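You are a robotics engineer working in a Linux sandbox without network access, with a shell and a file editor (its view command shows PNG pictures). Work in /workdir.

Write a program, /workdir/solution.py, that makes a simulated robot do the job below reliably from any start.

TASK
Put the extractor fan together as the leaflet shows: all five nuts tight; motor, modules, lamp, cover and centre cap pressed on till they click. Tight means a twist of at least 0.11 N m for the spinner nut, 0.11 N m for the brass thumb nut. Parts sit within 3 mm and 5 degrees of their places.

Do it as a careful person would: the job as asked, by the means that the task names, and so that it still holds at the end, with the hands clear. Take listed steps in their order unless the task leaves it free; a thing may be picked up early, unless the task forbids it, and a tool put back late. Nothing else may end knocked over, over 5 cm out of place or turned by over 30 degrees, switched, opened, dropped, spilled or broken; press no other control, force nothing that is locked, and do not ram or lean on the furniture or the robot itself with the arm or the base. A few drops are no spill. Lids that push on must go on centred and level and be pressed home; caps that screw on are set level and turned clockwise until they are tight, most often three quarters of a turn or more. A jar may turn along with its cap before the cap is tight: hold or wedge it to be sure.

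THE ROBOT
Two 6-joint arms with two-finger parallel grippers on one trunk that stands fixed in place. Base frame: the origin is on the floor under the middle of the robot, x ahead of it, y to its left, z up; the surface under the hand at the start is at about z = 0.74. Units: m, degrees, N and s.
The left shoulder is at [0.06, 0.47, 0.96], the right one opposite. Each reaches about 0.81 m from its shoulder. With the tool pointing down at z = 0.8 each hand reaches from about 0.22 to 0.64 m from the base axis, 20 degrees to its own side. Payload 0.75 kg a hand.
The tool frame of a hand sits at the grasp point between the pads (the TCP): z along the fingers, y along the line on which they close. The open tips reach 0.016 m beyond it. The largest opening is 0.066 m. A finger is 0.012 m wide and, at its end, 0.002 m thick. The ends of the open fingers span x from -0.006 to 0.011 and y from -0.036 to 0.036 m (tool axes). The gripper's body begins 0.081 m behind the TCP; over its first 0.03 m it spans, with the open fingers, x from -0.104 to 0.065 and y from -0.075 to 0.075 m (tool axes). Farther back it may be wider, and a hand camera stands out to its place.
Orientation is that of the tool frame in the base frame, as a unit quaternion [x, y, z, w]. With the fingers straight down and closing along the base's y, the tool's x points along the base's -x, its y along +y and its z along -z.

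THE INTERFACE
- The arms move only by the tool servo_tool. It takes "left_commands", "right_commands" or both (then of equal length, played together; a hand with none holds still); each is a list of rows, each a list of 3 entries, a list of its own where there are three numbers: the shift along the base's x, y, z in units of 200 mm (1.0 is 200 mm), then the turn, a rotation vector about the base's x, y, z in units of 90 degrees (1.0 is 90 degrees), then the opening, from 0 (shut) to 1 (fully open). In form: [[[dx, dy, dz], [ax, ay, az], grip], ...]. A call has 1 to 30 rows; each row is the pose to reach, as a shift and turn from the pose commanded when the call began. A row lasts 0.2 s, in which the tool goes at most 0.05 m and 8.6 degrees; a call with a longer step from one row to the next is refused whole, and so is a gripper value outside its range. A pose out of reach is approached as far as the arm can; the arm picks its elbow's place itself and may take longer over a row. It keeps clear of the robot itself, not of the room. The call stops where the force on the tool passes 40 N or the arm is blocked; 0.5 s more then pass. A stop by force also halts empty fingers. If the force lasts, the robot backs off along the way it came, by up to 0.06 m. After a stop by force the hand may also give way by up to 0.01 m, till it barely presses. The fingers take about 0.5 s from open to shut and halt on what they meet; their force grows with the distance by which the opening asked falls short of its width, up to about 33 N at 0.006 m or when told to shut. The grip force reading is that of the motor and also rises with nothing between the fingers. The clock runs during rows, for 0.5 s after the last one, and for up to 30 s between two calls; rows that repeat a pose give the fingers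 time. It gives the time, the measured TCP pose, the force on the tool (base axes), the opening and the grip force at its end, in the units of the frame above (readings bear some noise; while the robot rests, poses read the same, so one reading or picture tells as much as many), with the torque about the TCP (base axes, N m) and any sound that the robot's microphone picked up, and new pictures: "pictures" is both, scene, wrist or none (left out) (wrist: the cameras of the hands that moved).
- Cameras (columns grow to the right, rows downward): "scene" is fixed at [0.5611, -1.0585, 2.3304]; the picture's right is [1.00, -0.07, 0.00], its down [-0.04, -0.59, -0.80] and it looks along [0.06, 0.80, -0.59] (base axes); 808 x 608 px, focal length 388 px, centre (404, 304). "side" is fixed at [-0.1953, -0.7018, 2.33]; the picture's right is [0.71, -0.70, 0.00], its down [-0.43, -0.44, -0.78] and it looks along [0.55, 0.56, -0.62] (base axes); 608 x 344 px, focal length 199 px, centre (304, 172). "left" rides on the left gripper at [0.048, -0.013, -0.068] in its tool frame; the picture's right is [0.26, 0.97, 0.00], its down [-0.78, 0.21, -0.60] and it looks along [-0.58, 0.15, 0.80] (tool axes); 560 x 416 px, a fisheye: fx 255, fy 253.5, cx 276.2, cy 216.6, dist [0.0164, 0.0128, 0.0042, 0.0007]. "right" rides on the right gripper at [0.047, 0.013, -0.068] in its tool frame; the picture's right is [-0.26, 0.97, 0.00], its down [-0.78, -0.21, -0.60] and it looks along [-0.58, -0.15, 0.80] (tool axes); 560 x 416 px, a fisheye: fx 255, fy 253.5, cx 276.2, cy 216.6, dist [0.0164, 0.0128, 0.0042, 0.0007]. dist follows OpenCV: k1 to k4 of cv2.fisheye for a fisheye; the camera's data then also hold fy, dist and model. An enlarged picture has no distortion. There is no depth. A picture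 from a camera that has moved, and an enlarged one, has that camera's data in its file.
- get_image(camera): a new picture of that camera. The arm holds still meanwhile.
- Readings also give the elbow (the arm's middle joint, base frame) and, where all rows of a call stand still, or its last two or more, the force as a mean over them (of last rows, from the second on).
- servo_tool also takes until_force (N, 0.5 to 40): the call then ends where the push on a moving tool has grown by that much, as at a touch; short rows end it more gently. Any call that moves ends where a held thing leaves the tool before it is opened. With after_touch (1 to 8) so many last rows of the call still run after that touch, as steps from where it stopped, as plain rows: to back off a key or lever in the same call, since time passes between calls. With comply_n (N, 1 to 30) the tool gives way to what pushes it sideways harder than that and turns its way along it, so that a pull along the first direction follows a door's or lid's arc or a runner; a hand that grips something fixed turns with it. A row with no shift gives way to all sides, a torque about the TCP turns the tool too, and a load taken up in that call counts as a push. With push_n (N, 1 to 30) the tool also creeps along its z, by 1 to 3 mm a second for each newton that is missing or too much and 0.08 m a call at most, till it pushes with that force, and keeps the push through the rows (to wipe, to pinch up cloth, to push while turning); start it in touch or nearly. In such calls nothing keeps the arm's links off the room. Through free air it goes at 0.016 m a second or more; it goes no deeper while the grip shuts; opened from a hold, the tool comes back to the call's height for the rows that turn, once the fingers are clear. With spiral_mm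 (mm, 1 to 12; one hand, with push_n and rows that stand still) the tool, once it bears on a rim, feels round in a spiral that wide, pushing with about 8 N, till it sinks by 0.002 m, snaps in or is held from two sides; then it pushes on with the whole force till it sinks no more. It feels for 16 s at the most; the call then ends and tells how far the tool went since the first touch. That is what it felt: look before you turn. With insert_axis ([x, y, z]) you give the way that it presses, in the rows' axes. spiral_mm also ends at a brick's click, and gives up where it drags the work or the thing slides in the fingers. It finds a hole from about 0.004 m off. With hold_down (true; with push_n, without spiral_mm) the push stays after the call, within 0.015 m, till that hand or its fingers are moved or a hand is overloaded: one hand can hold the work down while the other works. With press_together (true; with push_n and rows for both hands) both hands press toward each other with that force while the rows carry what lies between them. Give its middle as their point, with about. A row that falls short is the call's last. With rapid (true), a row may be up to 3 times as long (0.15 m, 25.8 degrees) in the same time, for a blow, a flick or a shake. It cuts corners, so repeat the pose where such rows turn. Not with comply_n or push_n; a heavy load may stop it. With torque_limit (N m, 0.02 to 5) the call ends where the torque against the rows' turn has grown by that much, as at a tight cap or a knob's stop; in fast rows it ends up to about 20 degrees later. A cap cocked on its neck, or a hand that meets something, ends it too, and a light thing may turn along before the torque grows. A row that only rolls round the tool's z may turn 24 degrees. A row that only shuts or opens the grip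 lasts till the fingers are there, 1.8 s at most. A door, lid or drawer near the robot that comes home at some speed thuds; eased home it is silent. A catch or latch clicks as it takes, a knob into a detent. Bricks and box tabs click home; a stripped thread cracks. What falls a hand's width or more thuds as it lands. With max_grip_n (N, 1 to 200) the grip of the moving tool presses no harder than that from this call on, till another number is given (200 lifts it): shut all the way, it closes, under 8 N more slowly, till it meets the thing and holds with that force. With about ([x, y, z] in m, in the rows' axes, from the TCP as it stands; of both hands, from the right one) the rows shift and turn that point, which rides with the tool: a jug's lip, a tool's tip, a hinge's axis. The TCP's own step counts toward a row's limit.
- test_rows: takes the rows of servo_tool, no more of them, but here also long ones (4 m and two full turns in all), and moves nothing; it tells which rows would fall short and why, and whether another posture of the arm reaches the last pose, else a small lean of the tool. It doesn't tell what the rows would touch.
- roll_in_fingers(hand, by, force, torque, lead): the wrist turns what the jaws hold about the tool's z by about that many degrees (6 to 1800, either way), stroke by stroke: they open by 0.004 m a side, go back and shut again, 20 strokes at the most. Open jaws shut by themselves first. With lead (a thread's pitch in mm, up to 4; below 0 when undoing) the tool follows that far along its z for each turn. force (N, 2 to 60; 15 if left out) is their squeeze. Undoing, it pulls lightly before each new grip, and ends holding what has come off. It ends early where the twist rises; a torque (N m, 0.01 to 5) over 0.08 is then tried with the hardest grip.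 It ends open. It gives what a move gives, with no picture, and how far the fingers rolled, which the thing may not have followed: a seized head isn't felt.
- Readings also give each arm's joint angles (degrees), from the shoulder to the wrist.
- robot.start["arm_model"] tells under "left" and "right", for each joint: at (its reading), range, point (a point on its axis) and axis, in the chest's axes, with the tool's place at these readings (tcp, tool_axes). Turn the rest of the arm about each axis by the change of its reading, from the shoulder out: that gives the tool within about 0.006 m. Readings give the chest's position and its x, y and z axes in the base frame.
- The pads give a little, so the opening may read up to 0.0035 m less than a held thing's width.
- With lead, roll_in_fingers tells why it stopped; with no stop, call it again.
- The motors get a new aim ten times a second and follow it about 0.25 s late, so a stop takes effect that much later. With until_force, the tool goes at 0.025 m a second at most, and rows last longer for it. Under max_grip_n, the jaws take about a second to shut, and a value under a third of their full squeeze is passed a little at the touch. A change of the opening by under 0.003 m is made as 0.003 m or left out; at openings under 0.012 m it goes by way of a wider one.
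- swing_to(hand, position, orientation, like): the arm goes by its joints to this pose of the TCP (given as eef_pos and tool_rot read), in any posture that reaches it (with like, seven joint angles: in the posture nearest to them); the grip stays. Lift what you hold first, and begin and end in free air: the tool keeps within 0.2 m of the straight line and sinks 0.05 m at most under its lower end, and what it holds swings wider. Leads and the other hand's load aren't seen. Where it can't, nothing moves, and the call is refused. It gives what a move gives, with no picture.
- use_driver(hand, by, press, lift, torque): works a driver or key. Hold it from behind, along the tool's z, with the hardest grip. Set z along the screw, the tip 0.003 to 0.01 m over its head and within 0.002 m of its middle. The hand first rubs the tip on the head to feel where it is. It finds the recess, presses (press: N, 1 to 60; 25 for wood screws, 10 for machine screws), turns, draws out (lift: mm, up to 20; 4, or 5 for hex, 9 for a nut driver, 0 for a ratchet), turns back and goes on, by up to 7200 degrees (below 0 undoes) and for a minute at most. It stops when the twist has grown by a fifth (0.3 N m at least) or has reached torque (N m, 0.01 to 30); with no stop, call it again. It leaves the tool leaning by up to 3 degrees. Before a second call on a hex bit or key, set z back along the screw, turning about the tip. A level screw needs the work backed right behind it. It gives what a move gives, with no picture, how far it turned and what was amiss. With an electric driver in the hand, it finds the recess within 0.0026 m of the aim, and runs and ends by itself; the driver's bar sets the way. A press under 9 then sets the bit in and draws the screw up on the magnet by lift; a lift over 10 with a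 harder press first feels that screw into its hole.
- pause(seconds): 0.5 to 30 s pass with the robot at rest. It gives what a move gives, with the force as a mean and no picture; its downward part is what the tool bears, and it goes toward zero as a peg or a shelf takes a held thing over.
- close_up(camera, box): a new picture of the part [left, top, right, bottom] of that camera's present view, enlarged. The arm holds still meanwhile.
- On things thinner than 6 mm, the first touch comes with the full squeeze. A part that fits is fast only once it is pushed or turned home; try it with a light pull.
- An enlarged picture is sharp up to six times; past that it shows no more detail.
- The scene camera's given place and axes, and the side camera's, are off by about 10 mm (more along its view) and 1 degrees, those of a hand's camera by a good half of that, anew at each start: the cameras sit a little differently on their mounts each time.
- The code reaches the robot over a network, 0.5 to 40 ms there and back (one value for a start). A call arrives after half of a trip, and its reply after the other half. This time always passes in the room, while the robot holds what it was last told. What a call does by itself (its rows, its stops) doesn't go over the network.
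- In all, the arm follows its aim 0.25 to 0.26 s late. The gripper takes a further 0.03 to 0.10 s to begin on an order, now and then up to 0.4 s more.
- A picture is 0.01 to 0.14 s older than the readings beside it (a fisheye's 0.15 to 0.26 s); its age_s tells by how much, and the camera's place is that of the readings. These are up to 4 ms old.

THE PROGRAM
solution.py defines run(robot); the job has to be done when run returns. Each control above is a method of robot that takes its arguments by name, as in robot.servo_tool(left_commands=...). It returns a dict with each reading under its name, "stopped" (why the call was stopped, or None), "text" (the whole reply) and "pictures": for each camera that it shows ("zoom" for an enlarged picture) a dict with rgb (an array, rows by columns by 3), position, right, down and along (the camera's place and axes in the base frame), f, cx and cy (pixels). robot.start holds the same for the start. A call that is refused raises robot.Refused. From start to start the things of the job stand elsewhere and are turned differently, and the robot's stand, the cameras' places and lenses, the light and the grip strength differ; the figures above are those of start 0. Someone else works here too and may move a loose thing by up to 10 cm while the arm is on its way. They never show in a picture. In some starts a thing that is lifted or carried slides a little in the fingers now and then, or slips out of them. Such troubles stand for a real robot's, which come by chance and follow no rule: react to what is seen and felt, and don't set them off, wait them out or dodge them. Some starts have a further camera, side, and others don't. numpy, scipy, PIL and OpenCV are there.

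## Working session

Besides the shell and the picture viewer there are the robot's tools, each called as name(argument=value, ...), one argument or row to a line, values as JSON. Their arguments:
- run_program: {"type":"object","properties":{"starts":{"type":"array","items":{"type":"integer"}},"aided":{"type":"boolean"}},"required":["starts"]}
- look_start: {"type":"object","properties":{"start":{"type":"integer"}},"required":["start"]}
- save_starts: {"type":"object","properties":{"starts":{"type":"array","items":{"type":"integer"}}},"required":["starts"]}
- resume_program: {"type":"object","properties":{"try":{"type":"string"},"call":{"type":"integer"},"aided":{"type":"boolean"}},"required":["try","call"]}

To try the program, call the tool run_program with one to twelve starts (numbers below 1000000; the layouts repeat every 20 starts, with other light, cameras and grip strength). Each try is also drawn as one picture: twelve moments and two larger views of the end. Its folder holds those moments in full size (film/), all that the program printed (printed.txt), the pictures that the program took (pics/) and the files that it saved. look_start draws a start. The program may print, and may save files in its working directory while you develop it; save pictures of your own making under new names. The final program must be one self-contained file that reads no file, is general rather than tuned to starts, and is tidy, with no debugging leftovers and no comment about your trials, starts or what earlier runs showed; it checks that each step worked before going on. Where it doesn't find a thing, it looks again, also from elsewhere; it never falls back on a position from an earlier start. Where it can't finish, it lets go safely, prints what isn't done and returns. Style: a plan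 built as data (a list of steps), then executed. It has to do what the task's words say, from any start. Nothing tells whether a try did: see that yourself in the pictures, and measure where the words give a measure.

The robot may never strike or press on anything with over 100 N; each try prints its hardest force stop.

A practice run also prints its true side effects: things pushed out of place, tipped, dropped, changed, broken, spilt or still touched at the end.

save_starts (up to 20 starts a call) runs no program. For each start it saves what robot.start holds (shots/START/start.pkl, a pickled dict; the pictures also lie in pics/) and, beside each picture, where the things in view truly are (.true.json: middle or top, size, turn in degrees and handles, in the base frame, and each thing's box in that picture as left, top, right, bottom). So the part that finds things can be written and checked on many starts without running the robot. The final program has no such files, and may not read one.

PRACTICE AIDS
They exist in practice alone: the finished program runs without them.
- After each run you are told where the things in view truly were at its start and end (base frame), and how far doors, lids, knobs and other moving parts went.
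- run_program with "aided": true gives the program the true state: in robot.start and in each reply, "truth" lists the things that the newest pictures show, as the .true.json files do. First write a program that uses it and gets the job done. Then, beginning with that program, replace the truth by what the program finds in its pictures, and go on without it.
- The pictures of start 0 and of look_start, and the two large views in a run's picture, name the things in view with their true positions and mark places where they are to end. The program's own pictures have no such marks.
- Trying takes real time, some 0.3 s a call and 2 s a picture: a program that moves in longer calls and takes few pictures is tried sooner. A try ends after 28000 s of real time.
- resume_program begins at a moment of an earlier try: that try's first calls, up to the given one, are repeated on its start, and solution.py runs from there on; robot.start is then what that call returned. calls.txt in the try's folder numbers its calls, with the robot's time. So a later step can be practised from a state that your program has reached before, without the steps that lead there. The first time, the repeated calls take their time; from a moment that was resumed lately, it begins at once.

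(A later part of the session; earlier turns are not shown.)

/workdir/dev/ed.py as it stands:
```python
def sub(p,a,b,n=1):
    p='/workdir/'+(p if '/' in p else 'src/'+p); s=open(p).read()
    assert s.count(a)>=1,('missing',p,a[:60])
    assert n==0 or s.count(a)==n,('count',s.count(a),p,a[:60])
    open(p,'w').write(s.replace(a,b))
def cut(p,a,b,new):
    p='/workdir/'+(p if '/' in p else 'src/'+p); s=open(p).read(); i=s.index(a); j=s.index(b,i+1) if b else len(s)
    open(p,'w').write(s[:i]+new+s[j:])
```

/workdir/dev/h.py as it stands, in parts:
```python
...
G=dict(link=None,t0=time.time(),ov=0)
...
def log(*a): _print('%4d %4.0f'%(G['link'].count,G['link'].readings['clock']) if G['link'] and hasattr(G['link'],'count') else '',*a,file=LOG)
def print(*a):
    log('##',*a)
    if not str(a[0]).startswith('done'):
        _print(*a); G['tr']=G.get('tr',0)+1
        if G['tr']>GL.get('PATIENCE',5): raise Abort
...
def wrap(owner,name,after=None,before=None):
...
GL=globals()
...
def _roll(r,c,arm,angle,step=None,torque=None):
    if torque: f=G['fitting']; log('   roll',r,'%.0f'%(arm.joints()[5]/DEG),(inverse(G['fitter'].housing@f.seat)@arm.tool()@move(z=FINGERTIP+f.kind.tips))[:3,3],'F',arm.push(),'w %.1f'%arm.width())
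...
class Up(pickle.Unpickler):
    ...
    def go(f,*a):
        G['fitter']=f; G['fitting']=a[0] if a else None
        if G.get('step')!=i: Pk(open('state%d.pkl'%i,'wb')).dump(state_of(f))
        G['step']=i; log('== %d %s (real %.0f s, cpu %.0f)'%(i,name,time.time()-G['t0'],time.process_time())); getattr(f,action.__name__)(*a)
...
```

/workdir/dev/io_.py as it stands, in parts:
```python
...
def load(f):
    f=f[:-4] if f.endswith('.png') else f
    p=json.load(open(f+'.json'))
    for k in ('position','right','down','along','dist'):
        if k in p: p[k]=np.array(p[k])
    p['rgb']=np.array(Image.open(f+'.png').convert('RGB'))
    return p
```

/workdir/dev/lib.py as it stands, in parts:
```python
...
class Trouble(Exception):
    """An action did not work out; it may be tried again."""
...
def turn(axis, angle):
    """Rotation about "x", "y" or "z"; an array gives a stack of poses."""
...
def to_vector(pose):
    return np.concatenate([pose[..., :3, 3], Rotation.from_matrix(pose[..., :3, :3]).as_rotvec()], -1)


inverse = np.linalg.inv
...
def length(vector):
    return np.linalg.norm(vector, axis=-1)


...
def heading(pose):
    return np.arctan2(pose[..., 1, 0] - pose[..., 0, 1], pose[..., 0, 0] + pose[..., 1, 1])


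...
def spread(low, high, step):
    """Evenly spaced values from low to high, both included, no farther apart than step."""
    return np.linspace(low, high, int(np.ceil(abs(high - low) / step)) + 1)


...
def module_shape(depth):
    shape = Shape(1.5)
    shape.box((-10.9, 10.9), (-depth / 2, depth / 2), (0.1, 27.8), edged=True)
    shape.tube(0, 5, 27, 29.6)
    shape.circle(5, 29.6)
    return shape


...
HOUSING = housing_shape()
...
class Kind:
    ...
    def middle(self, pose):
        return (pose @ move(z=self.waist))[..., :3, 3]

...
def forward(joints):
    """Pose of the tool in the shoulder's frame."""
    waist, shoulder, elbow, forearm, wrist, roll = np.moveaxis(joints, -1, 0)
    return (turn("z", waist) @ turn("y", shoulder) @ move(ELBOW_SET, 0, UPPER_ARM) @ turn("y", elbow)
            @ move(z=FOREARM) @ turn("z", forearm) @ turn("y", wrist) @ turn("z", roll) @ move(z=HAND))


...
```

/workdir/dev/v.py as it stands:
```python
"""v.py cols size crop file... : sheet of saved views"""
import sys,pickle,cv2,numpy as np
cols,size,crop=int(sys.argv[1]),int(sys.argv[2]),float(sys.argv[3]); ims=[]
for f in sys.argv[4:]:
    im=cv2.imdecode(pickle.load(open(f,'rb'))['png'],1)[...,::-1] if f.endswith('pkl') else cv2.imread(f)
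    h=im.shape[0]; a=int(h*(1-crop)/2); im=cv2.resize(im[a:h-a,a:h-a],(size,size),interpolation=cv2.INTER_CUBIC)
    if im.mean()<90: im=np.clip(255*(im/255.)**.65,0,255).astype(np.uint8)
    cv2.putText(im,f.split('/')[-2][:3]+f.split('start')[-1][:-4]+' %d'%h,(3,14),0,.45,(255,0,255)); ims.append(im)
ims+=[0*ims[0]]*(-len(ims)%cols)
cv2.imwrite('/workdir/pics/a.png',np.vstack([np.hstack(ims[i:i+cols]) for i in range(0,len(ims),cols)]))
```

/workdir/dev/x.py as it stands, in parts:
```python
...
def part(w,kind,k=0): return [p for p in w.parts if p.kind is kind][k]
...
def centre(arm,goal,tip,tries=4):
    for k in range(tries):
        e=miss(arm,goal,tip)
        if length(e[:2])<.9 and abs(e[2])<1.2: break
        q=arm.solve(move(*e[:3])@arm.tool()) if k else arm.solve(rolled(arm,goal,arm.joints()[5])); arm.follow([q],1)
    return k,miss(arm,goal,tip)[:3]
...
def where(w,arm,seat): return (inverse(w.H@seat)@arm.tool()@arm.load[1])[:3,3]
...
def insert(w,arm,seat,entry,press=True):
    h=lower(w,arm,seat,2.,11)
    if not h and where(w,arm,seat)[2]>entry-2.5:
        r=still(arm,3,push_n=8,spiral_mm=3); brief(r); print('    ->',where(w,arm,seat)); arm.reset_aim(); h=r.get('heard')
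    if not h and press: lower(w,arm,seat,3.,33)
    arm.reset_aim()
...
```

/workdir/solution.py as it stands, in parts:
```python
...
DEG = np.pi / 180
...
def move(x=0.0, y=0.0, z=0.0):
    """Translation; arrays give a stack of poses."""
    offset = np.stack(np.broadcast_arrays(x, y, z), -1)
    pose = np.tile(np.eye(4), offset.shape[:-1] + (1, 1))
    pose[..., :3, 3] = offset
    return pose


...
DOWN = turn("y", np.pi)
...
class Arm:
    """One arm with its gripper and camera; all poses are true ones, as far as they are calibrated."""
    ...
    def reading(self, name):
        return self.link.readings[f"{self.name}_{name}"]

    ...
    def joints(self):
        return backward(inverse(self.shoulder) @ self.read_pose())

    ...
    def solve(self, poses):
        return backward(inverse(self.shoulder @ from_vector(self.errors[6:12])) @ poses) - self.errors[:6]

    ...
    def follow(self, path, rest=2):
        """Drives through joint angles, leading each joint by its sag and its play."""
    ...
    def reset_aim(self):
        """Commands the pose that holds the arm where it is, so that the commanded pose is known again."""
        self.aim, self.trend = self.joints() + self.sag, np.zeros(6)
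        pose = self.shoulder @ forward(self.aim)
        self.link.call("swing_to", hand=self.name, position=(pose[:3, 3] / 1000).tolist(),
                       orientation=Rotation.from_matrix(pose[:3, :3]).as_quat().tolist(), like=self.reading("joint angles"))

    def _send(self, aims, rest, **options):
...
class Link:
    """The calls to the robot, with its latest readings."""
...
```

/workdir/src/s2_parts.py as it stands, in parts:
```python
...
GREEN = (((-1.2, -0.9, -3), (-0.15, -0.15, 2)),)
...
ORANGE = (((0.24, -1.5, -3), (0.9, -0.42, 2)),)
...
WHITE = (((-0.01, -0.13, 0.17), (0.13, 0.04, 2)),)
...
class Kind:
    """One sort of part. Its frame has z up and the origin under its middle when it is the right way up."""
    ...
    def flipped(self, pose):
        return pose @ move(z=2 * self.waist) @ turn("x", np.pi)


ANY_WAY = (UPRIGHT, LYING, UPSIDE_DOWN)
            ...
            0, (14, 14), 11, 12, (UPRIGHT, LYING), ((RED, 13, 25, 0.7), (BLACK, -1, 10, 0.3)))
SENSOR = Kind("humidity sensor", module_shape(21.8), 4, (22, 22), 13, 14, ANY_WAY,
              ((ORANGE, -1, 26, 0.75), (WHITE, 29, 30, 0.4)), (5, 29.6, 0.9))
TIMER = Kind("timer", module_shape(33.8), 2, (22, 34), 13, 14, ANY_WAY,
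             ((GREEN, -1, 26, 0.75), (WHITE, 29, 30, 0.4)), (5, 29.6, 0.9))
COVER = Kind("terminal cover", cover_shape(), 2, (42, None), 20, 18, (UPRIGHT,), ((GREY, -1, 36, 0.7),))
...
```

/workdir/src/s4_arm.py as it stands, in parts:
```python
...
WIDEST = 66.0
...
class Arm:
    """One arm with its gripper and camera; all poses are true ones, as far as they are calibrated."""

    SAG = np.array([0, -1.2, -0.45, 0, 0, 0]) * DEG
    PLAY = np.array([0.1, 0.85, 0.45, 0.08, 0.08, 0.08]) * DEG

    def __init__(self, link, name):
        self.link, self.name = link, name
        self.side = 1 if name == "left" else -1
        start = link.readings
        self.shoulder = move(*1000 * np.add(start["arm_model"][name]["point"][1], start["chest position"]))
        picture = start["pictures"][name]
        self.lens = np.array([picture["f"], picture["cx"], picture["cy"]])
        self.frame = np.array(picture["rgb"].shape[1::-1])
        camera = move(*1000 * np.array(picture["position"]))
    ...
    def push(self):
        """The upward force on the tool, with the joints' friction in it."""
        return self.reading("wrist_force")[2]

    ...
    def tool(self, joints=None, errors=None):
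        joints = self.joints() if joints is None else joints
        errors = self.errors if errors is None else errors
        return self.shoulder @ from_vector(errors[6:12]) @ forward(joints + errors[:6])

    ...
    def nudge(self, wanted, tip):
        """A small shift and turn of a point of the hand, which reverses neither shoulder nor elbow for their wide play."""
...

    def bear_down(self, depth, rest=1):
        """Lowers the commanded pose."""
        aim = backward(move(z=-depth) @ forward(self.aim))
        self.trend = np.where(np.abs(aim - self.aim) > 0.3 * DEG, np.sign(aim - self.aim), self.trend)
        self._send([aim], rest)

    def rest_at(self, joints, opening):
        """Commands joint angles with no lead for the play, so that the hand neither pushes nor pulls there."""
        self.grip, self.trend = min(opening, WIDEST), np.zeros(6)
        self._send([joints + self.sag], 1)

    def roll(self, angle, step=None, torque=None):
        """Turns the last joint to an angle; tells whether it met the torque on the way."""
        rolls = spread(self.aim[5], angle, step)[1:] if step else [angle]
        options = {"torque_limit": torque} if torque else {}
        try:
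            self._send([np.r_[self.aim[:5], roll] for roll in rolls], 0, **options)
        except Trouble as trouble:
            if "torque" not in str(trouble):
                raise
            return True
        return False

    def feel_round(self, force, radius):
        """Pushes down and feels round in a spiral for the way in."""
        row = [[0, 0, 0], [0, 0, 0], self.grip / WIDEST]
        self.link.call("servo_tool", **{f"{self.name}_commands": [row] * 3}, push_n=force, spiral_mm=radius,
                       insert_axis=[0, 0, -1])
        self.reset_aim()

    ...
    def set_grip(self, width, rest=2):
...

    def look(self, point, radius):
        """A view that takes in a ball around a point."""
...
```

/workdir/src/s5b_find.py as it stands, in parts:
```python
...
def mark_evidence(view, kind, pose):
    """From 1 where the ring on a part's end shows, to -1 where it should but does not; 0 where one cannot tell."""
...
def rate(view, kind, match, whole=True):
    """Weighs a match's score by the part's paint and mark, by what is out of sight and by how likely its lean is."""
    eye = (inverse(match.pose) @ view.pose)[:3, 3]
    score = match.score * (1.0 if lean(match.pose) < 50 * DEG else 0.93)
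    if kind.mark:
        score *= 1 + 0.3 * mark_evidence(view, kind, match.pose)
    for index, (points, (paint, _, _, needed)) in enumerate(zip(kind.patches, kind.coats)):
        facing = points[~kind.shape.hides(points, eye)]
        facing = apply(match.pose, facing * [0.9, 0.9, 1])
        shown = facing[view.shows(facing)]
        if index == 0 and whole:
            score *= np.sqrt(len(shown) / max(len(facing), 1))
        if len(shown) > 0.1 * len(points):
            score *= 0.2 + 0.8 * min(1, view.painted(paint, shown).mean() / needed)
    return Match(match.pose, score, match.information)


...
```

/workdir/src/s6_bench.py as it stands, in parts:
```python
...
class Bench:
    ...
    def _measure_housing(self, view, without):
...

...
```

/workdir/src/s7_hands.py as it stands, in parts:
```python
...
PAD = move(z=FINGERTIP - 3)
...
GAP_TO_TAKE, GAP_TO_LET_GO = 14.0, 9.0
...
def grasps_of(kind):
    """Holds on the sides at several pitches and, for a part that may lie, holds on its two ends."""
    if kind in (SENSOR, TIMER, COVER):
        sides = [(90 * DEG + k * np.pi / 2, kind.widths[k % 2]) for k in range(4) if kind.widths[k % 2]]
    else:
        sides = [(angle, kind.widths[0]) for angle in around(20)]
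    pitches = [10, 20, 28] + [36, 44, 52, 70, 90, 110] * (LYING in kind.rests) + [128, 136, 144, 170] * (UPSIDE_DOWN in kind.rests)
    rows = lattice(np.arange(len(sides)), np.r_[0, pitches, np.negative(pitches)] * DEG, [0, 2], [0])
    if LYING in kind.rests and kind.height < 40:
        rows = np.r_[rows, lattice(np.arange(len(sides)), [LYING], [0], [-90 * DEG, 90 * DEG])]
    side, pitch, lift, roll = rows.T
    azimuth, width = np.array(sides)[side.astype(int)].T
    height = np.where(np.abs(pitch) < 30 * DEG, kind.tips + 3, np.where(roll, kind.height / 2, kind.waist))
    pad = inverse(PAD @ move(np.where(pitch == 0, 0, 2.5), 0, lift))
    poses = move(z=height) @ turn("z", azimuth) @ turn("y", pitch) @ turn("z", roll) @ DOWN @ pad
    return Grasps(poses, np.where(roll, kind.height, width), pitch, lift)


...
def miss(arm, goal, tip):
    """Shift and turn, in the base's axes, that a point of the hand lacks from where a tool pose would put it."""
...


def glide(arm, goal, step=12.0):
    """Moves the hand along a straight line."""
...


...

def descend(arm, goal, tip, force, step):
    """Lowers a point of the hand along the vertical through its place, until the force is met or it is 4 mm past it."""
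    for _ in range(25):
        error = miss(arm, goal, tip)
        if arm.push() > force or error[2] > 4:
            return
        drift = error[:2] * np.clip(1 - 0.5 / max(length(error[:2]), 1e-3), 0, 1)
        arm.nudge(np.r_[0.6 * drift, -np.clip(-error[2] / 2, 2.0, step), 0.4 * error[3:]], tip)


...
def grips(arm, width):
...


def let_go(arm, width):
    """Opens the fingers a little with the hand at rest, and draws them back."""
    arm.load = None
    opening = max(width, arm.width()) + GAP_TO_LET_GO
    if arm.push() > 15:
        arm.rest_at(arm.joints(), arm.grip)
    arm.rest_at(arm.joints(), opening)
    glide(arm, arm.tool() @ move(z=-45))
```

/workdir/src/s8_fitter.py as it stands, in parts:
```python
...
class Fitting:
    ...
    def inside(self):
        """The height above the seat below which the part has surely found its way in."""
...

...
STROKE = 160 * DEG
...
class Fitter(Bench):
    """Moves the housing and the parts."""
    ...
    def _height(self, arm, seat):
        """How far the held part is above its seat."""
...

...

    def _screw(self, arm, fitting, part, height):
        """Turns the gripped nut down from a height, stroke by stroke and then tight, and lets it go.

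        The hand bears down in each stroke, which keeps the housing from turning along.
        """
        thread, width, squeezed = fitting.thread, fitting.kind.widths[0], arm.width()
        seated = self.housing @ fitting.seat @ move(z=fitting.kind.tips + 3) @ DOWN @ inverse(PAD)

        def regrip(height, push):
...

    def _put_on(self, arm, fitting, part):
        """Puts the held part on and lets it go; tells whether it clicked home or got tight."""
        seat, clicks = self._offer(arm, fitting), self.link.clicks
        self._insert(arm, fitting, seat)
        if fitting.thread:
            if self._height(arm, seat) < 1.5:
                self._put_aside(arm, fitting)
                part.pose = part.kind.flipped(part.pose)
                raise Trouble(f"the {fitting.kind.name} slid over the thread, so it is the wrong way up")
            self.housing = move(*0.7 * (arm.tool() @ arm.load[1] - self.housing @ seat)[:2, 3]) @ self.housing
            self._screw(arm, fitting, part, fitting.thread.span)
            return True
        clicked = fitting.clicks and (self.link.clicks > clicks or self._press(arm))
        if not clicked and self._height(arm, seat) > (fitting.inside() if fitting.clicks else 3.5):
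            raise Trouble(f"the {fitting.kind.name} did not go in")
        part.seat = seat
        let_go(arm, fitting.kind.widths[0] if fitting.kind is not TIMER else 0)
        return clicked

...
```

```bash
cd /workdir; grep -n "FINGERTIP\b" src/s2_models.py | head; sed -n '/^def finger_wedge/,/^HOUSING/p' src/s2_models.py | head -50; sed -n '/^def spinner_shape/,/^def /p;/^def grille_shape/,/^def /p' src/s2_models.py; cat dev/b.sh dev/ed.py
```

```text
247:FINGERTIP = 16.0
251:    tip = lattice([FINGERTIP], [-1.4, 8.0], [0, 1.65])
def finger_wedge(opening, side):
    tip = lattice([FINGERTIP], [-1.4, 8.0], [0, 1.65])
    root = lattice([-25], [-15.8, 16.7], [4.1, 18.7])
    return (np.r_[tip, root][:, [1, 2, 0]] + [0, opening / 2, 0]) * [1, side, 1]


@lru_cache(maxsize=None)
def fingers_shape(opening):
    """Both fingers in the tool frame."""
    shape = Shape(2.0)
    for side in (-1, 1):
        wedge = finger_wedge(opening, side)
        shape.block(wedge)
        for i, j in Shape.EDGES:
            if i < 4:
                shape.line(wedge[i], wedge[j])
        rows = [wedge[4:]] + [lattice([-width, width], side * (opening / 2 + np.array([4, 36])), [z])
                              for width, z in ((20, -42), (22, -81))]
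        for near, far in zip(rows, rows[1:]):
            shape.block(np.r_[near, far])
    return shape


HOUSING = housing_shape()
def spinner_shape():
    shape = turned_shape([(12, 0.3), (12, 10.8)], rims=[(4, 0)])
    dome = [(12, 10.8), (11.3, 12.9), (10, 14.8), (8.3, 16.2), (6.3, 17.2), (3, 17.9)]
    for low, high in zip(dome, dome[1:]):
        shape.tube(0, high[0], low[1] - 0.3, high[1])
        shape.flank(low, high)
    return shape


def module_shape(depth):
def grille_shape():
    shape = Shape(2.0)
    shape.lathe([(21.05, 3.5), (21.05, 22.8)], 15.9)
    shape.tube(15.9, 56.6, 0, 3)
    for radius, z in ((15.9, 22.3), (32, 3.5), (42.65, 3.5), (53, 3.5), (56.65, 3.5)):
        shape.circle(radius, z)
    for angle in around(4) + np.pi / 4:
        x, y, _ = apply(turn("z", angle), np.array([[82.0, 0, 0]]))[0]
        shape.tube(3.1, 9, 0, 4, x, y)
        for radius, z in ((9, 4), (3.1, 4), (9, 0)):
            shape.circle(radius, z, x, y)
        shape.block(apply(turn("z", angle), lattice([55, 75], [-5, 5], [0, 4])))
        for side in (-5, 5):
            shape.line(*apply(turn("z", angle), np.array([[58, side, 4], [73, side, 4]])))
    return shape


def board_shape():
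#!/bin/bash
# build: library into dev/lib.py, and solution.py = library + given dev scripts
cd /workdir; cat $(ls src/s*.py | LC_ALL=C sort) > dev/lib.py; cat dev/lib.py "$@" > solution.py; python3 -m py_compile solution.py
def sub(p,a,b,n=1):
    p='/workdir/'+(p if '/' in p else 'src/'+p); s=open(p).read()
    assert s.count(a)>=1,('missing',p,a[:60])
    assert n==0 or s.count(a)==n,('count',s.count(a),p,a[:60])
    open(p,'w').write(s.replace(a,b))
def cut(p,a,b,new):
    p='/workdir/'+(p if '/' in p else 'src/'+p); s=open(p).read(); i=s.index(a); j=s.index(b,i+1) if b else len(s)
    open(p,'w').write(s[:i]+new+s[j:])
```

```bash
cd /workdir; cat > dev/k1.py <<'EOF'


import pickle
def run(robot):
    link=Link(robot); out=[]; rng=np.random.default_rng(0)
    for name in ('left','right'):
        arm=Arm(link,name); arm.reset_aim()
        pose=move(400,200*arm.side,900)@DOWN
        arm.follow(np.linspace(arm.joints(),arm.solve(pose),10)); base=arm.aim.copy()
        for i in range(30):
            arm._send([base+rng.normal(size=6)*np.array([.6,1.2,1.2,.8,.8,.8])*DEG],2)
            out.append((name,arm.aim.copy(),arm.joints(),np.array(arm.reading('wrist_force')),np.array(arm.reading('moment'))))
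    pickle.dump(out,open('k.pkl','wb'))
EOF
dev/b.sh dev/k1.py; tail -3 solution.py
```

```text
            arm._send([base+rng.normal(size=6)*np.array([.6,1.2,1.2,.8,.8,.8])*DEG],2)
            out.append((name,arm.aim.copy(),arm.joints(),np.array(arm.reading('wrist_force')),np.array(arm.reading('moment'))))
    pickle.dump(out,open('k.pkl','wb'))
```

run_program(
  starts=[11],
)

```text
start 11: the program ran to its end; ended at 76 s after 64 calls; force stops 0; side effects: none; picture: runs/050_start11/film.png
truly, at the start (base frame, m): fan housing middle [0.491, -0.025, 0.779], turned 91.0 degrees; impeller middle [0.342, 0.305, 0.761], turned -10.0 degrees; fan grille middle [0.535, 0.415, 0.761], turned 29.0 degrees; fan motor middle [0.317, 0.161, 0.776], turned -76.0 degrees; spinner nut middle [0.469, 0.18, 0.758], turned 112.0 degrees; timer module middle [0.508, -0.46, 0.764], turned 176.0 degrees; humidity sensor middle [0.614, -0.355, 0.751], turned 154.0 degrees; pilot lamp middle [0.553, -0.422, 0.761], turned 37.0 degrees; terminal cover middle [0.312, -0.449, 0.765], turned 160.0 degrees; brass thumb nut middle [0.38, 0.22, 0.755], turned 118.0 degrees; brass thumb nut middle [0.38, 0.463, 0.75], turned 169.0 degrees; brass thumb nut middle [0.444, -0.234, 0.755], turned 30.0 degrees; brass thumb nut middle [0.341, -0.272, 0.755], turned -25.0 degrees; brass centre cap middle [0.383, -0.334, 0.756], turned -23.0 degrees; fan parts board middle [0.402, 0.313, 0.744], turned -90.0 degrees; fan fittings board middle [0.431, -0.32, 0.744], turned -100.0 degrees
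truly, at the end (base frame, m): fan housing middle [0.491, -0.025, 0.779], turned 91.0 degrees; impeller middle [0.342, 0.305, 0.761], turned -10.0 degrees; fan grille middle [0.535, 0.415, 0.761], turned 29.0 degrees; fan motor middle [0.317, 0.161, 0.776], turned -76.0 degrees; spinner nut middle [0.469, 0.18, 0.758], turned 112.0 degrees; timer module middle [0.508, -0.46, 0.764], turned 176.0 degrees; humidity sensor middle [0.614, -0.355, 0.751], turned 154.0 degrees; pilot lamp middle [0.553, -0.422, 0.761], turned 37.0 degrees; terminal cover middle [0.312, -0.449, 0.765], turned 160.0 degrees; brass thumb nut middle [0.38, 0.22, 0.755], turned 118.0 degrees; brass thumb nut middle [0.38, 0.463, 0.75], turned 169.0 degrees; brass thumb nut middle [0.444, -0.234, 0.755], turned 30.0 degrees; brass thumb nut middle [0.341, -0.272, 0.755], turned -25.0 degrees; brass centre cap middle [0.383, -0.334, 0.756], turned -23.0 degrees; fan parts board middle [0.402, 0.313, 0.744], turned -90.0 degrees; fan fittings board middle [0.431, -0.32, 0.744], turned -100.0 degrees
```

```bash
cd /workdir; cat > dev/k2.py <<'EOF'
import sys; sys.path.insert(0,'/workdir/dev')
from lib import *
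import pickle
np.set_printoptions(precision=3,suppress=True,linewidth=200)
D=pickle.load(open('/workdir/runs/050_start11/k.pkl','rb'))
def jac(q):
    h=forward(q); m=forward(q+1e-6*np.eye(6))
    return np.c_[(m[:,:3,3]-h[:3,3])/1000,to_vector(m@inverse(h))[:,3:]].T/1e-6
for name in ('left','right'):
    d=[x for x in D if x[0]==name]
    e=np.array([a-q for _,a,q,_,_ in d]); t=np.array([jac(q).T@np.r_[f,m] for _,a,q,f,m in d])
    for j in range(6):
        p=np.polyfit(e[:,j],t[:,j],1); print(name,j,'K %.1f Nm/rad'%-p[0],'off %.2f'%p[1],'res %.3f'%np.std(t[:,j]-np.polyval(p,e[:,j])),'range deg',np.ptp(e[:,j])/DEG,'mean',e[:,j].mean()/DEG)
EOF
python dev/k2.py
```

```text
left 0 K 40.9 Nm/rad off -0.06 res 0.199 range deg 0.5912990031530854 mean -0.03844305387324063
left 1 K 15.2 Nm/rad off 0.35 res 1.555 range deg 2.2905955097476256 mean -1.228445999020662
left 2 K 461.0 Nm/rad off -3.42 res 2.198 range deg 1.283426803268022 mean -0.4635717823111282
left 3 K 21.0 Nm/rad off 0.01 res 0.101 range deg 0.61726355785338 mean 0.06293021042346339
left 4 K 188.3 Nm/rad off 0.20 res 2.128 range deg 0.6916291553363431 mean 0.07874566865242183
left 5 K -0.2 Nm/rad off -0.01 res 0.042 range deg 0.9158434183714671 mean -0.07866950488266938
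right 0 K 73.2 Nm/rad off -0.02 res 0.223 range deg 0.7597429170579201 mean -0.027677225510532835
right 1 K 53.1 Nm/rad off -0.34 res 1.403 range deg 2.5493862338663185 mean -1.2747691123691114
right 2 K 347.0 Nm/rad off -2.30 res 1.511 range deg 1.791024559035696 mean -0.47616386185200493
right 3 K 14.0 Nm/rad off 0.02 res 0.157 range deg 0.7012857433161344 mean 0.007212147639850202
right 4 K -63.9 Nm/rad off -0.02 res 1.755 range deg 1.1229249073939342 mean 0.009688855039190864
right 5 K -1.3 Nm/rad off 0.01 res 0.030 range deg 1.0375424126594384 mean 0.009579736222072558
```

```bash
cd /workdir; nproc; awk '/== 15 /{p=1} p' runs/049_start11/log.txt | cut -c1-150 | sed 's/sag.*//; s/\. servo//' | head -78; rm -f pics/a.png; python dev/v.py 3 520 1.0 runs/049_start11/ov_05[45]?_held.jpg runs/049_start11/ov_0614_seated.jpg runs/049_start11/ov_0249_seated.jpg
```

```text
2
 541 1161 == 15 tighten thumb nut 1 (real 1311 s, cpu 160)
 541 1161   hold left pitch 0 lean 0 w 20.0  0.1s
 543 1164   loose thumb nut 0.65 (other way 0.36) [366.8 215.3 749.3] L0 h-0 moved [-0.1 -1.8  2.1]
 543 1164   hold left pitch 0 lean 0 w 20.0  0.1s
 547 1169    settle True [-0.1 -1.1 -0.5] F 4.4 n 3
 548 1171   grab miss [-0.3 -1.1 -0.3] w 18.5
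 549 1174        [-0.9  0.3 31.9] aim [-146.2  142.2  -66.2] L0.2 roll -152 w 18.5 F [-5.8 12.7 -0.2] M 0.00 
 550 1174       . close [-0.9  0.3 31.9] aim [-0.1 -0.  27.2] L0.2 roll -152 w 18.5 F [-5.8 12.7 -0.2] M 0.00 
 550 1174   housing 0.54 [ 1.   1.4 -0. ] [-0.   0.   0.7]
 550 1174   held 0.72 [ 1.4 -0.3 20.7] L1.3 slid [ 0.3 -0.2  0.4] [1.2 0.2 0. ] w 18.5
 551 1175        [-2.3 -0.2 22.1] aim [-1.8 -0.4 27.1] L0.6 roll -152 w 18.5 F [ 0.4 -2.3  4.2] M 0.00 
 552 1176        [-1.5  1.1 16.7] aim [-6.4 -2.4 13.3] L0.2 roll -152 w 18.5 F [ 1.6 -4.2  5.2] M -0.02 
 553 1177        [-1.5  1.  14.4] aim [-6.  -0.5  7.9] L0.4 roll -152 w 18.5 F [ 1.7 -2.7  5. ] M -0.05 
 554 1178        [-1.7  0.1 12.3] aim [-5.6 -2.9  5.4] L0.4 roll -152 w 18.5 F [ 2.7 -4.2  4.7] M -0.04 
 554 1178    settle True [ 0.1 -0.3 -1.1] F 4.7 n 3
 555 1179        [-1.6 -0.2 11.4] aim [-5.5 -3.8  4.2] L0.4 roll -152 w 18.5 F [ 1.7 -2.5  5.4] M -0.07 
 556 1180        [-1.4 -0.1  9.7] aim [-5.6 -3.8  2.2] L0.2 roll -152 w 18.5 F [ 1.4 -4.   7.6] M 0.01 
 557 1181        [-1.1 -0.   9.2] aim [-5.6 -3.8  0.2] L0.1 roll -152 w 18.4 F [ 1.9 -4.2  7.6] M -0.01 
 558 1182        [-1.8 -0.5  5.7] aim [-5.6 -3.8 -1.7] L0.3 roll -151 w 18.2 F [ 2.3 -5.1  9.9] M -0.06 
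 559 1183        [-1.7 -0.4  5.7] aim [-5.7 -3.8 -3.7] L0.2 roll -152 w 18.2 F [-2.   4.4  6.5] M 0.00 
 560 1184        [-1.7 -0.4  5.6] aim [-5.6 -3.7 -5.7] L0.2 roll -152 w 18.2 F [-4.4  8.5 10.1] M 0.02 
 561 1185        [-1.6 -0.4  5.6] aim [-5.6 -3.6 -7.7] L0.2 roll -152 w 18.2 F [-3.3 10.  14.6] M -0.01 
 561 1185    descend [ 0.6 -0.1 -4.9] F 14.6/10.2 n 7
 561 1185   inserted [-0.6  0.   4.9] L0 h-0
 562 1186        [-1.6  0.1  5.7] aim [-5.5 -3.1 -9.7] L0.4 roll -151 w 18.2 F [ 1.5 -6.1  2.4] M -0.01 
 563 1186        [-1.3  0.2  5.4] aim [-1.4  0.   5.6] L0.3 roll -151 w 18.2 F [-0.3 -2.5 15.8] M -0.05 
 564 1190        [-0.9  0.1  4.5] aim [-1.7  0.  -4.4] L0.8 roll 159 w 18.0 F [-4.7  9.3  9.4] M 0.06 
 564 1190    roll False 159 [-0.9  0.1  4.5] F 9.4 w 18.0
 565 1191        [-1.   0.1  4.6] aim [-1.7  0.  -4.4] L0.7 roll 160 w 18.0 F [-3.1  7.6  0.1] M 0.07 
 566 1192        [-0.9  0.7  4.7] aim [-0.  -0.   3.7] L0.7 roll 161 w 27.0 F [-2.2  5.9 -0.4] M 0.11 
 567 1196        [-1.1  1.5  5.2] aim [-0.  -0.   3.7] L0.5 roll -160 w 27.0 F [-5.8 11.5 -1.3] M -0.07 
 568 1197        [-1.2  0.5  5.5] aim [-0.  -0.   3.7] L0.4 roll -160 w 18.2 F [-3.7  7.4  2. ] M 0.05 
 569 1198        [-0.1  0.4  4.9] aim [-0.  -0.   3.7] L0.7 roll -160 w 18.2 F [-0.9 -0.6 17.4] M 0.04 
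 570 1201        [0.6 0.8 3.5] aim [-0.3  0.  -6.3] L1.0 roll 159 w 18.0 F [-3.7  7.1 11.2] M -0.01 
 570 1201    roll False 159 [0.6 0.8 3.5] F 11.2 w 18.0
 571 1202        [0.4 0.7 3.6] aim [-0.3  0.  -6.3] L0.9 roll 160 w 18.0 F [-3.3  6.6  0. ] M 0.04 
 572 1203        [-0.8  0.4  3.7] aim [-0. -0.  3.] L0.6 roll 160 w 27.0 F [-2.5  6.4 -1.7] M 0.01 
 573 1207        [-0.8  1.6  4.6] aim [-0. -0.  3.] L0.5 roll -159 w 27.0 F [-6.  11.4 -1.7] M -0.04 
 574 1208        [-0.9  1.   4.8] aim [-0. -0.  3.] L0.4 roll -160 w 18.4 F [-3.2  3.9  0.1] M 0.00 
 575 1208        [1.  0.8 4.2] aim [-0. -0.  3.] L0.9 roll -160 w 18.2 F [-1.4  0.5 15.7] M 0.01 
 576 1213        [1.3 0.6 2.8] aim [-0.3  0.  -7. ] L1.2 roll 159 w 18.0 F [-6.2 11.3  7.9] M 0.06 
 576 1213    roll False 159 [1.3 0.6 2.8] F 7.9 w 18.0
 577 1214        [0.5 1.  3. ] aim [-0.3  0.  -7. ] L0.8 roll 160 w 18.0 F [-3.3  5.3 -0.3] M 0.03 
 578 1215        [-0.6  0.7  2.9] aim [-0.  -0.   2.3] L0.6 roll 160 w 27.0 F [-1.5  3.7 -1.2] M 0.08 
 579 1218        [-1.1  1.1  3.5] aim [-0.  -0.   2.3] L0.5 roll -159 w 27.0 F [-1.   2.5  1.3] M 0.01 
 580 1219        [-1.3  1.1  3.7] aim [-0.  -0.   2.3] L0.3 roll -160 w 18.4 F [-6.3 13.4 -0.2] M -0.03 
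 581 1220        [-1.1  1.3  3.4] aim [-0.  -0.   2.3] L0.3 roll -160 w 18.4 F [-2.9  7.9 14.3] M 0.05 
 582 1224        [0.2 0.3 1.6] aim [-0.3  0.  -7.8] L0.9 roll 159 w 18.2 F [-4.2  6.9 12.4] M 0.06 
 582 1224    roll False 159 [0.2 0.3 1.6] F 12.4 w 18.2
 583 1225        [-0.1  0.3  1.7] aim [-0.3  0.  -7.8] L0.9 roll 161 w 18.2 F [-2.3  3.8 -0.1] M 0.01 
 584 1226        [-0.6  0.1  1.9] aim [-0.  -0.   1.6] L0.7 roll 161 w 27.2 F [-2.4  2.8 -0.9] M 0.01 
 585 1230        [-1.5  0.9  2.2] aim [-0.  -0.   1.6] L0.5 roll -159 w 27.2 F [-4.2  8.9  0.1] M 0.00 
 586 1231        [-1.4  1.2  2.4] aim [-0.  -0.   1.6] L0.3 roll -160 w 18.4 F [-1.2  3.4  0.2] M 0.00 
 587 1232        [-0.8  1.3  2.2] aim [-0.  -0.   1.6] L0.6 roll -160 w 18.4 F [-1.3  2.7 16. ] M 0.00 
 588 1236        [ 0.1 -0.   1. ] aim [-0.3  0.  -8.5] L0.8 roll 160 w 18.2 F [-5.6 11.1 11.4] M 0.04 
 588 1236    roll False 160 [ 0.1 -0.   1. ] F 11.4 w 18.2
 589 1237        [-0.9  0.6  0.9] aim [-0.3  0.  -8.5] L0.7 roll 161 w 18.2 F [-4.   9.8 -0.6] M 0.03 
 590 1238        [-2.2  0.4  1.3] aim [-0.  -0.   0.8] L0.5 roll 161 w 27.2 F [-5.8 10.5 -1.7] M 0.01 
 591 1242        [-1.   1.7  1.6] aim [-0.  -0.   0.8] L0.4 roll -159 w 27.2 F [-2.   6.7 -0.6] M 0.05 
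 592 1243        [-1.6  2.   1.7] aim [-0.  -0.   0.8] L0.3 roll -160 w 18.4 F [-2.2  3.5 -0.6] M 0.07 
 593 1244        [-0.5  2.   1.4] aim [-0.  -0.   0.8] L0.5 roll -161 w 18.4 F [-1.9  4.3 15.4] M 0.02 
 594 1248        [0.  0.6 0.3] aim [-0.3  0.  -9.2] L0.8 roll 159 w 18.2 F [-5.2 11.5  7.8] M 0.08 
 594 1248    roll False 159 [0.  0.6 0.3] F 7.8 w 18.2
 595 1249        [-0.2  0.6  0.4] aim [-0.3  0.  -9.2] L0.9 roll 160 w 18.2 F [-2.6  6.1 -1.2] M 0.07 
 596 1250        [-0.9  0.4  0.6] aim [-0.  -0.   0.5] L0.6 roll 160 w 27.2 F [-4.6  6.9 -1.7] M 0.03 
 597 1254        [-0.9  2.2  0.7] aim [-0.  -0.   0.5] L0.6 roll -159 w 27.2 F [-1.8  5.1 -0.9] M -0.05 
 598 1255        [-1.1  1.9  0.9] aim [-0.  -0.   0.5] L0.4 roll -160 w 18.4 F [-3.9  9.9  0.9] M 0.00 
 599 1256        [-1.   2.   0.6] aim [-0.  -0.   0.5] L0.5 roll -160 w 18.4 F [-1.8  4.7 12.8] M 0.07 
 600 1260    > servo_tool  stopped in row 13 (left hand): the torque grew by the amount asked; the commanded pose is now the measured one
 600 1260        [ 1.2  0.4 -0.4] aim [-0.3  0.  -9.5] L1.3 roll 100 w 18.4 F [-0.4  0.9 -0.2] M -0.31 
 601 1260       . swing [ 1.2  0.3 -0.4] aim [ 1.2  0.4 -0.4] L1.4 roll 100 w 18.2 F [ 2.  -7.   1.6] M 0.12 
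 601 1260    roll True 100 [ 1.2  0.3 -0.4] F 1.6 w 18.2
 602 1261        [-2.   1.8  0.1] aim [ 1.2  0.4 -0.4] L0.3 roll 101 w 18.2 F [-3.9 12.3 -0.5] M 0.05 
 603 1263        [-1.6  1.5  0.3] aim [-0.  -0.   0.5] L0.5 roll 101 w 27.2 F [ 0.4  1.2 -0.7] M -0.03 
 604 1266        [-1.1  1.3  0.5] aim [-0.  -0.   0.5] L0.4 roll -160 w 27.2 F [-0.4  1.1 -0.4] M 0.04 
 605 1267        [-1.   1.8  0.6] aim [-0.  -0.   0.5] L0.4 roll -160 w 18.4 F [ 0.6 -1.8  0.1] M -0.04 
 606 1267        [ 1.6  1.3 -0.5] aim [-0.  -0.   0.5] L1.3 roll -160 w 18.2 F [-2.5  5.6 17. ] M -0.13 
 607 1273    > servo_tool  stopped in row 16 (left hand): the held thing left the tool; the commanded pose is now the measured one
```

View /workdir/pics/a.png

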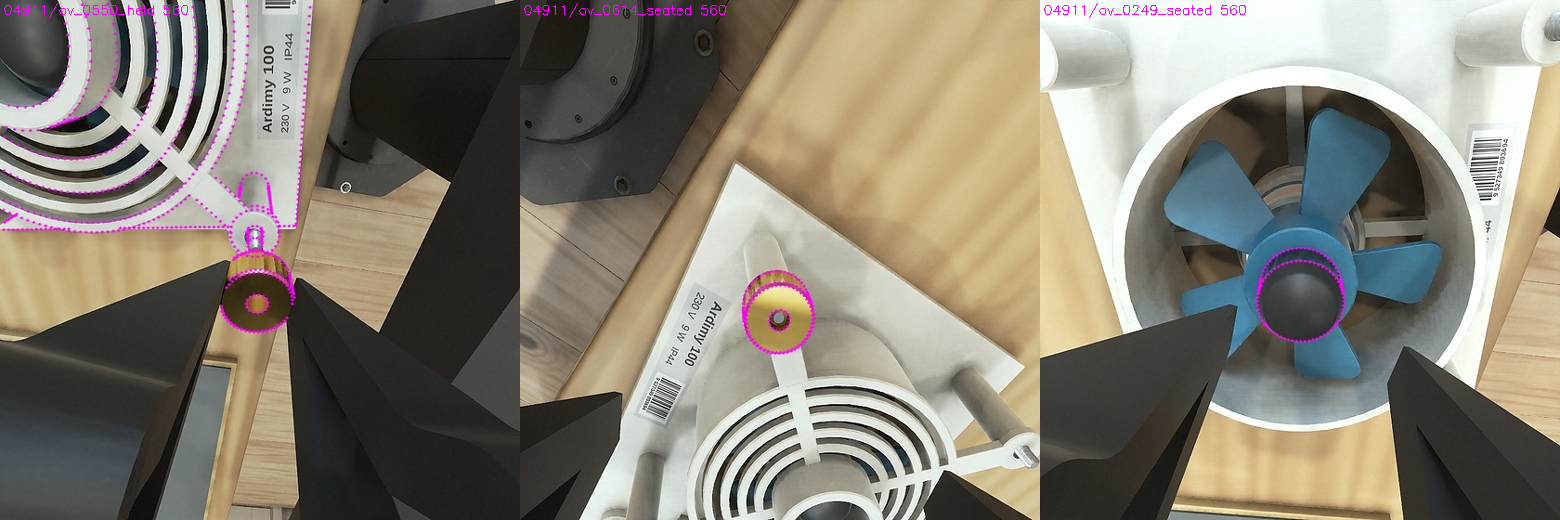

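```bash
cd /workdir/dev; cat > p1.py <<'EOF'
from ed import *
# module ends
sub('s2_parts.py','''SENSOR = Kind("humidity sensor", module_shape(21.8), 4, (22, 22), 13, 14, ANY_WAY,
              ((ORANGE, -1, 26, 0.75), (WHITE, 29, 30, 0.4)), (5, 29.6, 0.9))
TIMER = Kind("timer", module_shape(33.8), 2, (22, 34), 13, 14, ANY_WAY,
             ((GREEN, -1, 26, 0.75), (WHITE, 29, 30, 0.4)), (5, 29.6, 0.9))''',
'''SENSOR = Kind("humidity sensor", module_shape(21.8), 4, (22, 22), 13, 14, ANY_WAY, ((ORANGE, -1, 26, 0.75),), (5, 29.6, 0.9))
TIMER = Kind("timer", module_shape(33.8), 2, (22, 34), 13, 14, ANY_WAY, ((GREEN, -1, 26, 0.75),), (5, 29.6, 0.9))''')
sub('s5b_find.py','''        score *= 1 + 0.3 * mark_evidence(view, kind, match.pose)
''','''        score *= 1 + 0.3 * (mark_evidence(view, kind, match.pose) - max(mark_evidence(view, kind, kind.flipped(match.pose)), 0))
''')
# pushing
cut('s4_arm.py','    def bear_down(','    def roll(','''    def bear_down(self, depth, rest=1):
        """Leads each joint by as much as it gives way to a vertical load, which makes a push with no sideways part."""
        joints = self.joints()
        levers = (self.tool(joints + 1e-5 * np.eye(6)) - self.tool(joints))[:, 2, 3] / 1e-5
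        change = -depth * self.SOFTNESS * levers / (self.SOFTNESS @ np.square(levers))
        self.trend = np.where(np.abs(change) > 0.1 * DEG, np.sign(change), self.trend)
        self._send([self.aim + change], rest)

    def relax(self):
        """Commands the joint angles that the arm has, with no lead for the play, so that it neither pushes nor pulls."""
        self.trend = np.zeros(6)
        self._send([self.joints() + self.sag], 1)

''')
sub('s4_arm.py','''0.08, 0.08, 0.08]) * DEG
''','''0.08, 0.08, 0.08]) * DEG
    SOFTNESS = np.array([6, 1, 1.15, 3, 6, 0])
''')
sub('s7_hands.py','''        arm.rest_at(arm.joints(), arm.grip)
    arm.rest_at(arm.joints(), opening)
''','''        arm.relax()
    arm.grip = min(opening, WIDEST)
    arm.relax()
''')
sub('s7_hands.py','np.where(pitch == 0, 0, 2.5)','np.where(pitch == 0, 1.0, 2.5)')
sub('s7_hands.py','''def descend(''','''def centre(arm, goal, sideways):
    """Takes out small misses of the fingertips from a tool pose."""
    for _ in range(5):
        error = miss(arm, goal, PAD)
        if error[2] > 2:
            glide(arm, move(z=2) @ goal)
        elif length(error[:2]) > sideways or error[2] < -1.6:
            arm.nudge(np.r_[0.8 * error[:2], min(0.55 * error[2], 0), 0.5 * error[3:5], 0], PAD)
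        else:
            return


def descend(''')
cut('s8_fitter.py','    def _screw(','    def _put_on(','''    def _regrip(self, arm, fitting, height):
        """Lets go of a nut that is on its thread, winds the hand back and grips it again, centred by sight."""
        def goal():
            pose = self.housing @ fitting.seat @ move(z=height + fitting.kind.tips + 3) @ DOWN
            return pose @ turn("z", heading(inverse(pose) @ arm.tool())) @ inverse(PAD @ move(1.2))

        width = fitting.kind.widths[0]
        arm.relax()
        arm.set_grip(width + GAP_TO_LET_GO, rest=0)
        centre(arm, goal(), 3.0)
        arm.roll(-STROKE)
        self.measure_housing(self.look(arm, goal()[:3, 3], 75, without=HOUSING))
        centre(arm, goal(), 1.3)
        arm.set_grip(width - 8, rest=1)
        if not grips(arm, width):
            raise Trouble(f"the {fitting.kind.name} was not there to be gripped again")

    @staticmethod
    def _twist(arm, angle, step, torque):
        """Turns the hand on to an angle while bearing down, which keeps the housing from turning along.

        Returns True if the torque was met, False if it was not, and None if the fingers rolled off the nut.
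        """
        arm.bear_down(11, afresh=True)
        try:
            arm.roll(angle, step, torque)
        except Trouble as trouble:
            if "torque" in str(trouble):
                return True
            if "left the tool" in str(trouble):
                return None
            raise
        return False

    def _screw(self, arm, fitting, part, height):
        """Turns the gripped nut down from a height, stroke by stroke and then tight, and lets it go."""
        thread, snug = fitting.thread, height < 0.8
        for stroke in range(1, int(height / thread.pitch) + 12):
            if snug and self._twist(arm, arm.aim[5] + 50 * DEG, 8 * DEG, thread.torque):
                let_go(arm, fitting.kind.widths[0] + 2)
                return
            ...

''')
EOF
echo
```

```text
(no output)
```

```bash
cd /workdir/dev; python - <<'EOF'
s=open('p1.py').read()
i=s.index("    @staticmethod\n    def _twist")
s=s[:i]+'''    @staticmethod
    def _twist(arm, angle, step, torque):
        """Turns the hand to an angle while it bears down, which keeps the housing from turning along; gives the stop."""
        arm.relax(push=11)
        try:
            arm.roll(angle, step, torque)
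        except Trouble as trouble:
            for stop in (TORQUE_MET, SLIPPED):
                if stop in str(trouble):
                    return stop
            raise
        return None

    def _screw(self, arm, fitting, part, height):
        """Turns the gripped nut down from a height, stroke by stroke and then tight, and lets it go."""
        thread, snug = fitting.thread, False
        for stroke in range(1, int(height / thread.pitch) + 12):
            if snug:
                stop = self._twist(arm, arm.aim[5] + 48 * DEG, 8 * DEG, thread.torque)
                if stop is TORQUE_MET:
                    return let_go(arm, fitting.kind.widths[0] + 2)
                snug = stop is SLIPPED
            else:
                snug = self._twist(arm, STROKE, None, 0.08) is not None
                height = max(height - thread.pitch * STROKE / np.pi, 0.5)
            if arm.load and self._height(arm, fitting.seat) > fitting.inside():
                if snug or stroke > 2:
                    raise Trouble(f"the {fitting.kind.name} did not take the thread")
                arm.roll(-STROKE)
                height = thread.span
                continue
            arm.load, part.seat = None, fitting.seat
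            self._regrip(arm, fitting, height)
        raise Trouble(f"the {fitting.kind.name} did not get tight")

\'\'\')
sub('s8_fitter.py','STROKE = 160 * DEG\\n','STROKE = 160 * DEG\\nTORQUE_MET, SLIPPED = "the torque grew", "left the tool"\\n')
sub('s8_fitter.py','self._measure_housing(view, None)','self.measure_housing(view)')
sub('s6_bench.py','self._measure_housing(view, None)','self.measure_housing(view)')
sub('s6_bench.py','self._measure_housing(view, part)','self.measure_housing(view, part)')
sub('s6_bench.py',\'\'\'    def _measure_housing(self, view, without):
\'\'\',\'\'\'    def measure_housing(self, view, without=None):
        """Measures the housing close to where it was; tells whether it was there."""
\'\'\')
cut('s4_arm.py','    def bear_down(','    def feel_round(',\'\'\'    def _yielding(self):
        """How the joints give way when the hand is pushed up by 1 mm; as a lead it pushes with no sideways part."""
        joints = self.joints()
        levers = (self.tool(joints + 1e-5 * np.eye(6)) - self.tool(joints))[:, 2, 3] / 1e-5
        return self.SOFTNESS * levers / (self.SOFTNESS @ np.square(levers))

    def bear_down(self, depth):
        """Pushes harder on what the hand rests on, by lowering its command."""
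        self._send([self.aim - depth * self._yielding()], 1)

    def relax(self, push=0.0):
        """Commands the angles that the joints have, with no lead for their play, so that only a push is left."""
        self.trend = np.zeros(6)
        self._send([self.joints() + self.sag - push * self._yielding()], 1)

    def roll(self, angle, step=None, torque=None):
        """Turns the last joint to an angle, or until a torque is met."""
        rolls = spread(self.aim[5], angle, step)[1:] if step else [angle]
        self._send([np.r_[self.aim[:5], roll] for roll in rolls], 0, **({"torque_limit": torque} if torque else {}))

\'\'\')
sub('s8_fitter.py','length(fitting.kind.middle(held)[:2]) > 2.6','length(fitting.kind.middle(held)[:2] - [0.7, 0]) > 2.7')
sub('dev/h.py',"wrap(Arm,'roll',_roll)","wrap(Fitter,'_twist',lambda r,c,arm,*a:_roll(r,c,arm,*a)); Fitter._twist=staticmethod(Fitter._twist)\\nwrap(GL,'centre',lambda r,c,arm,goal,t:G['link'].count>c[0] and log('   centre',c[1],'->',miss(arm,goal,PAD)[:3],'n',G['link'].count-c[0]),lambda arm,goal,t:(G['link'].count,miss(arm,goal,PAD)[:3]))")
sub('dev/h.py',"'F',arm.push(),'w %.1f'%arm.width())\\nwrap(Fitter,'_twist'","'F',arm.push(),'M',arm.reading('moment')[2],'w %.1f'%arm.width())\\nwrap(Fitter,'_twist'")
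'''
open('p1.py','w').write(s)
EOF
python p1.py; cd ..; grep -n "rest_at" src/*; cat dev/d6.py; dev/b.sh; python dev/d6.py 049_start2 049_start10 049_start11 049_start14 2>&1 | grep -i "timer\|humid" | cut -c1-170 | awk 'NR<=70'
```

```text
from sv import *
import re
KN={k.name:k for k in NAMES.values()}
for run in sys.argv[1:] if 'sys' in dir() else __import__('sys').argv[1:]:
    for l in open('/workdir/runs/%s/log.txt'%run):
        m=re.match(r' *(\d+) +\d+ +loose (.*?) ([\d.]+) \(other.*?\[(.*?)\] L(\d+) h(-?\d+)',l)
        if not m: continue
        k=KN[m[2]]
        if not k.mark: continue
        v=unpack(pickle.load(open('/workdir/runs/%s/v_%04d.pkl'%(run,int(m[1])),'rb')))
        pose=move(*map(float,m[4].split()))@turn('z',int(m[6])*DEG)@turn('x',int(m[5])*DEG)
        T=Terrain([]); T.heights[:]=749 if pose[2,3]>746 and int(m[5])<50 else 740
        t0=time.time(); b=examine(v,k,[pose[None]]+resting_poses(k,k.middle(pose),T),15,pose)
        MK.clear(); ev=[mark_evidence(v,k,p) for p in(b.pose,k.flipped(b.pose))] if k.mark else []
        print(run,m[1],k.name,m[3],'-> %.2f'%b.score,b.pose[:3,3],'axis',b.pose[:3,2],np.array(ev),np.array(MK).ravel(),'%.1fs'%(time.time()-t0))
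D=survey_data(10); p=[c for k,c,t in true_parts(D) if k is SPINNER][0]
for d in D['V']:
    v=unpack(d); v.neutral=np.array([-.05,.03,4.8])
    if v.shows(p[None])[0]:
        b=fit([v],SPINNER.shape,move(p[0],p[1],758)@turn('x',np.pi),4); MK.clear(); print(b.score,mark_evidence(v,SPINNER,b.pose),MK)
```

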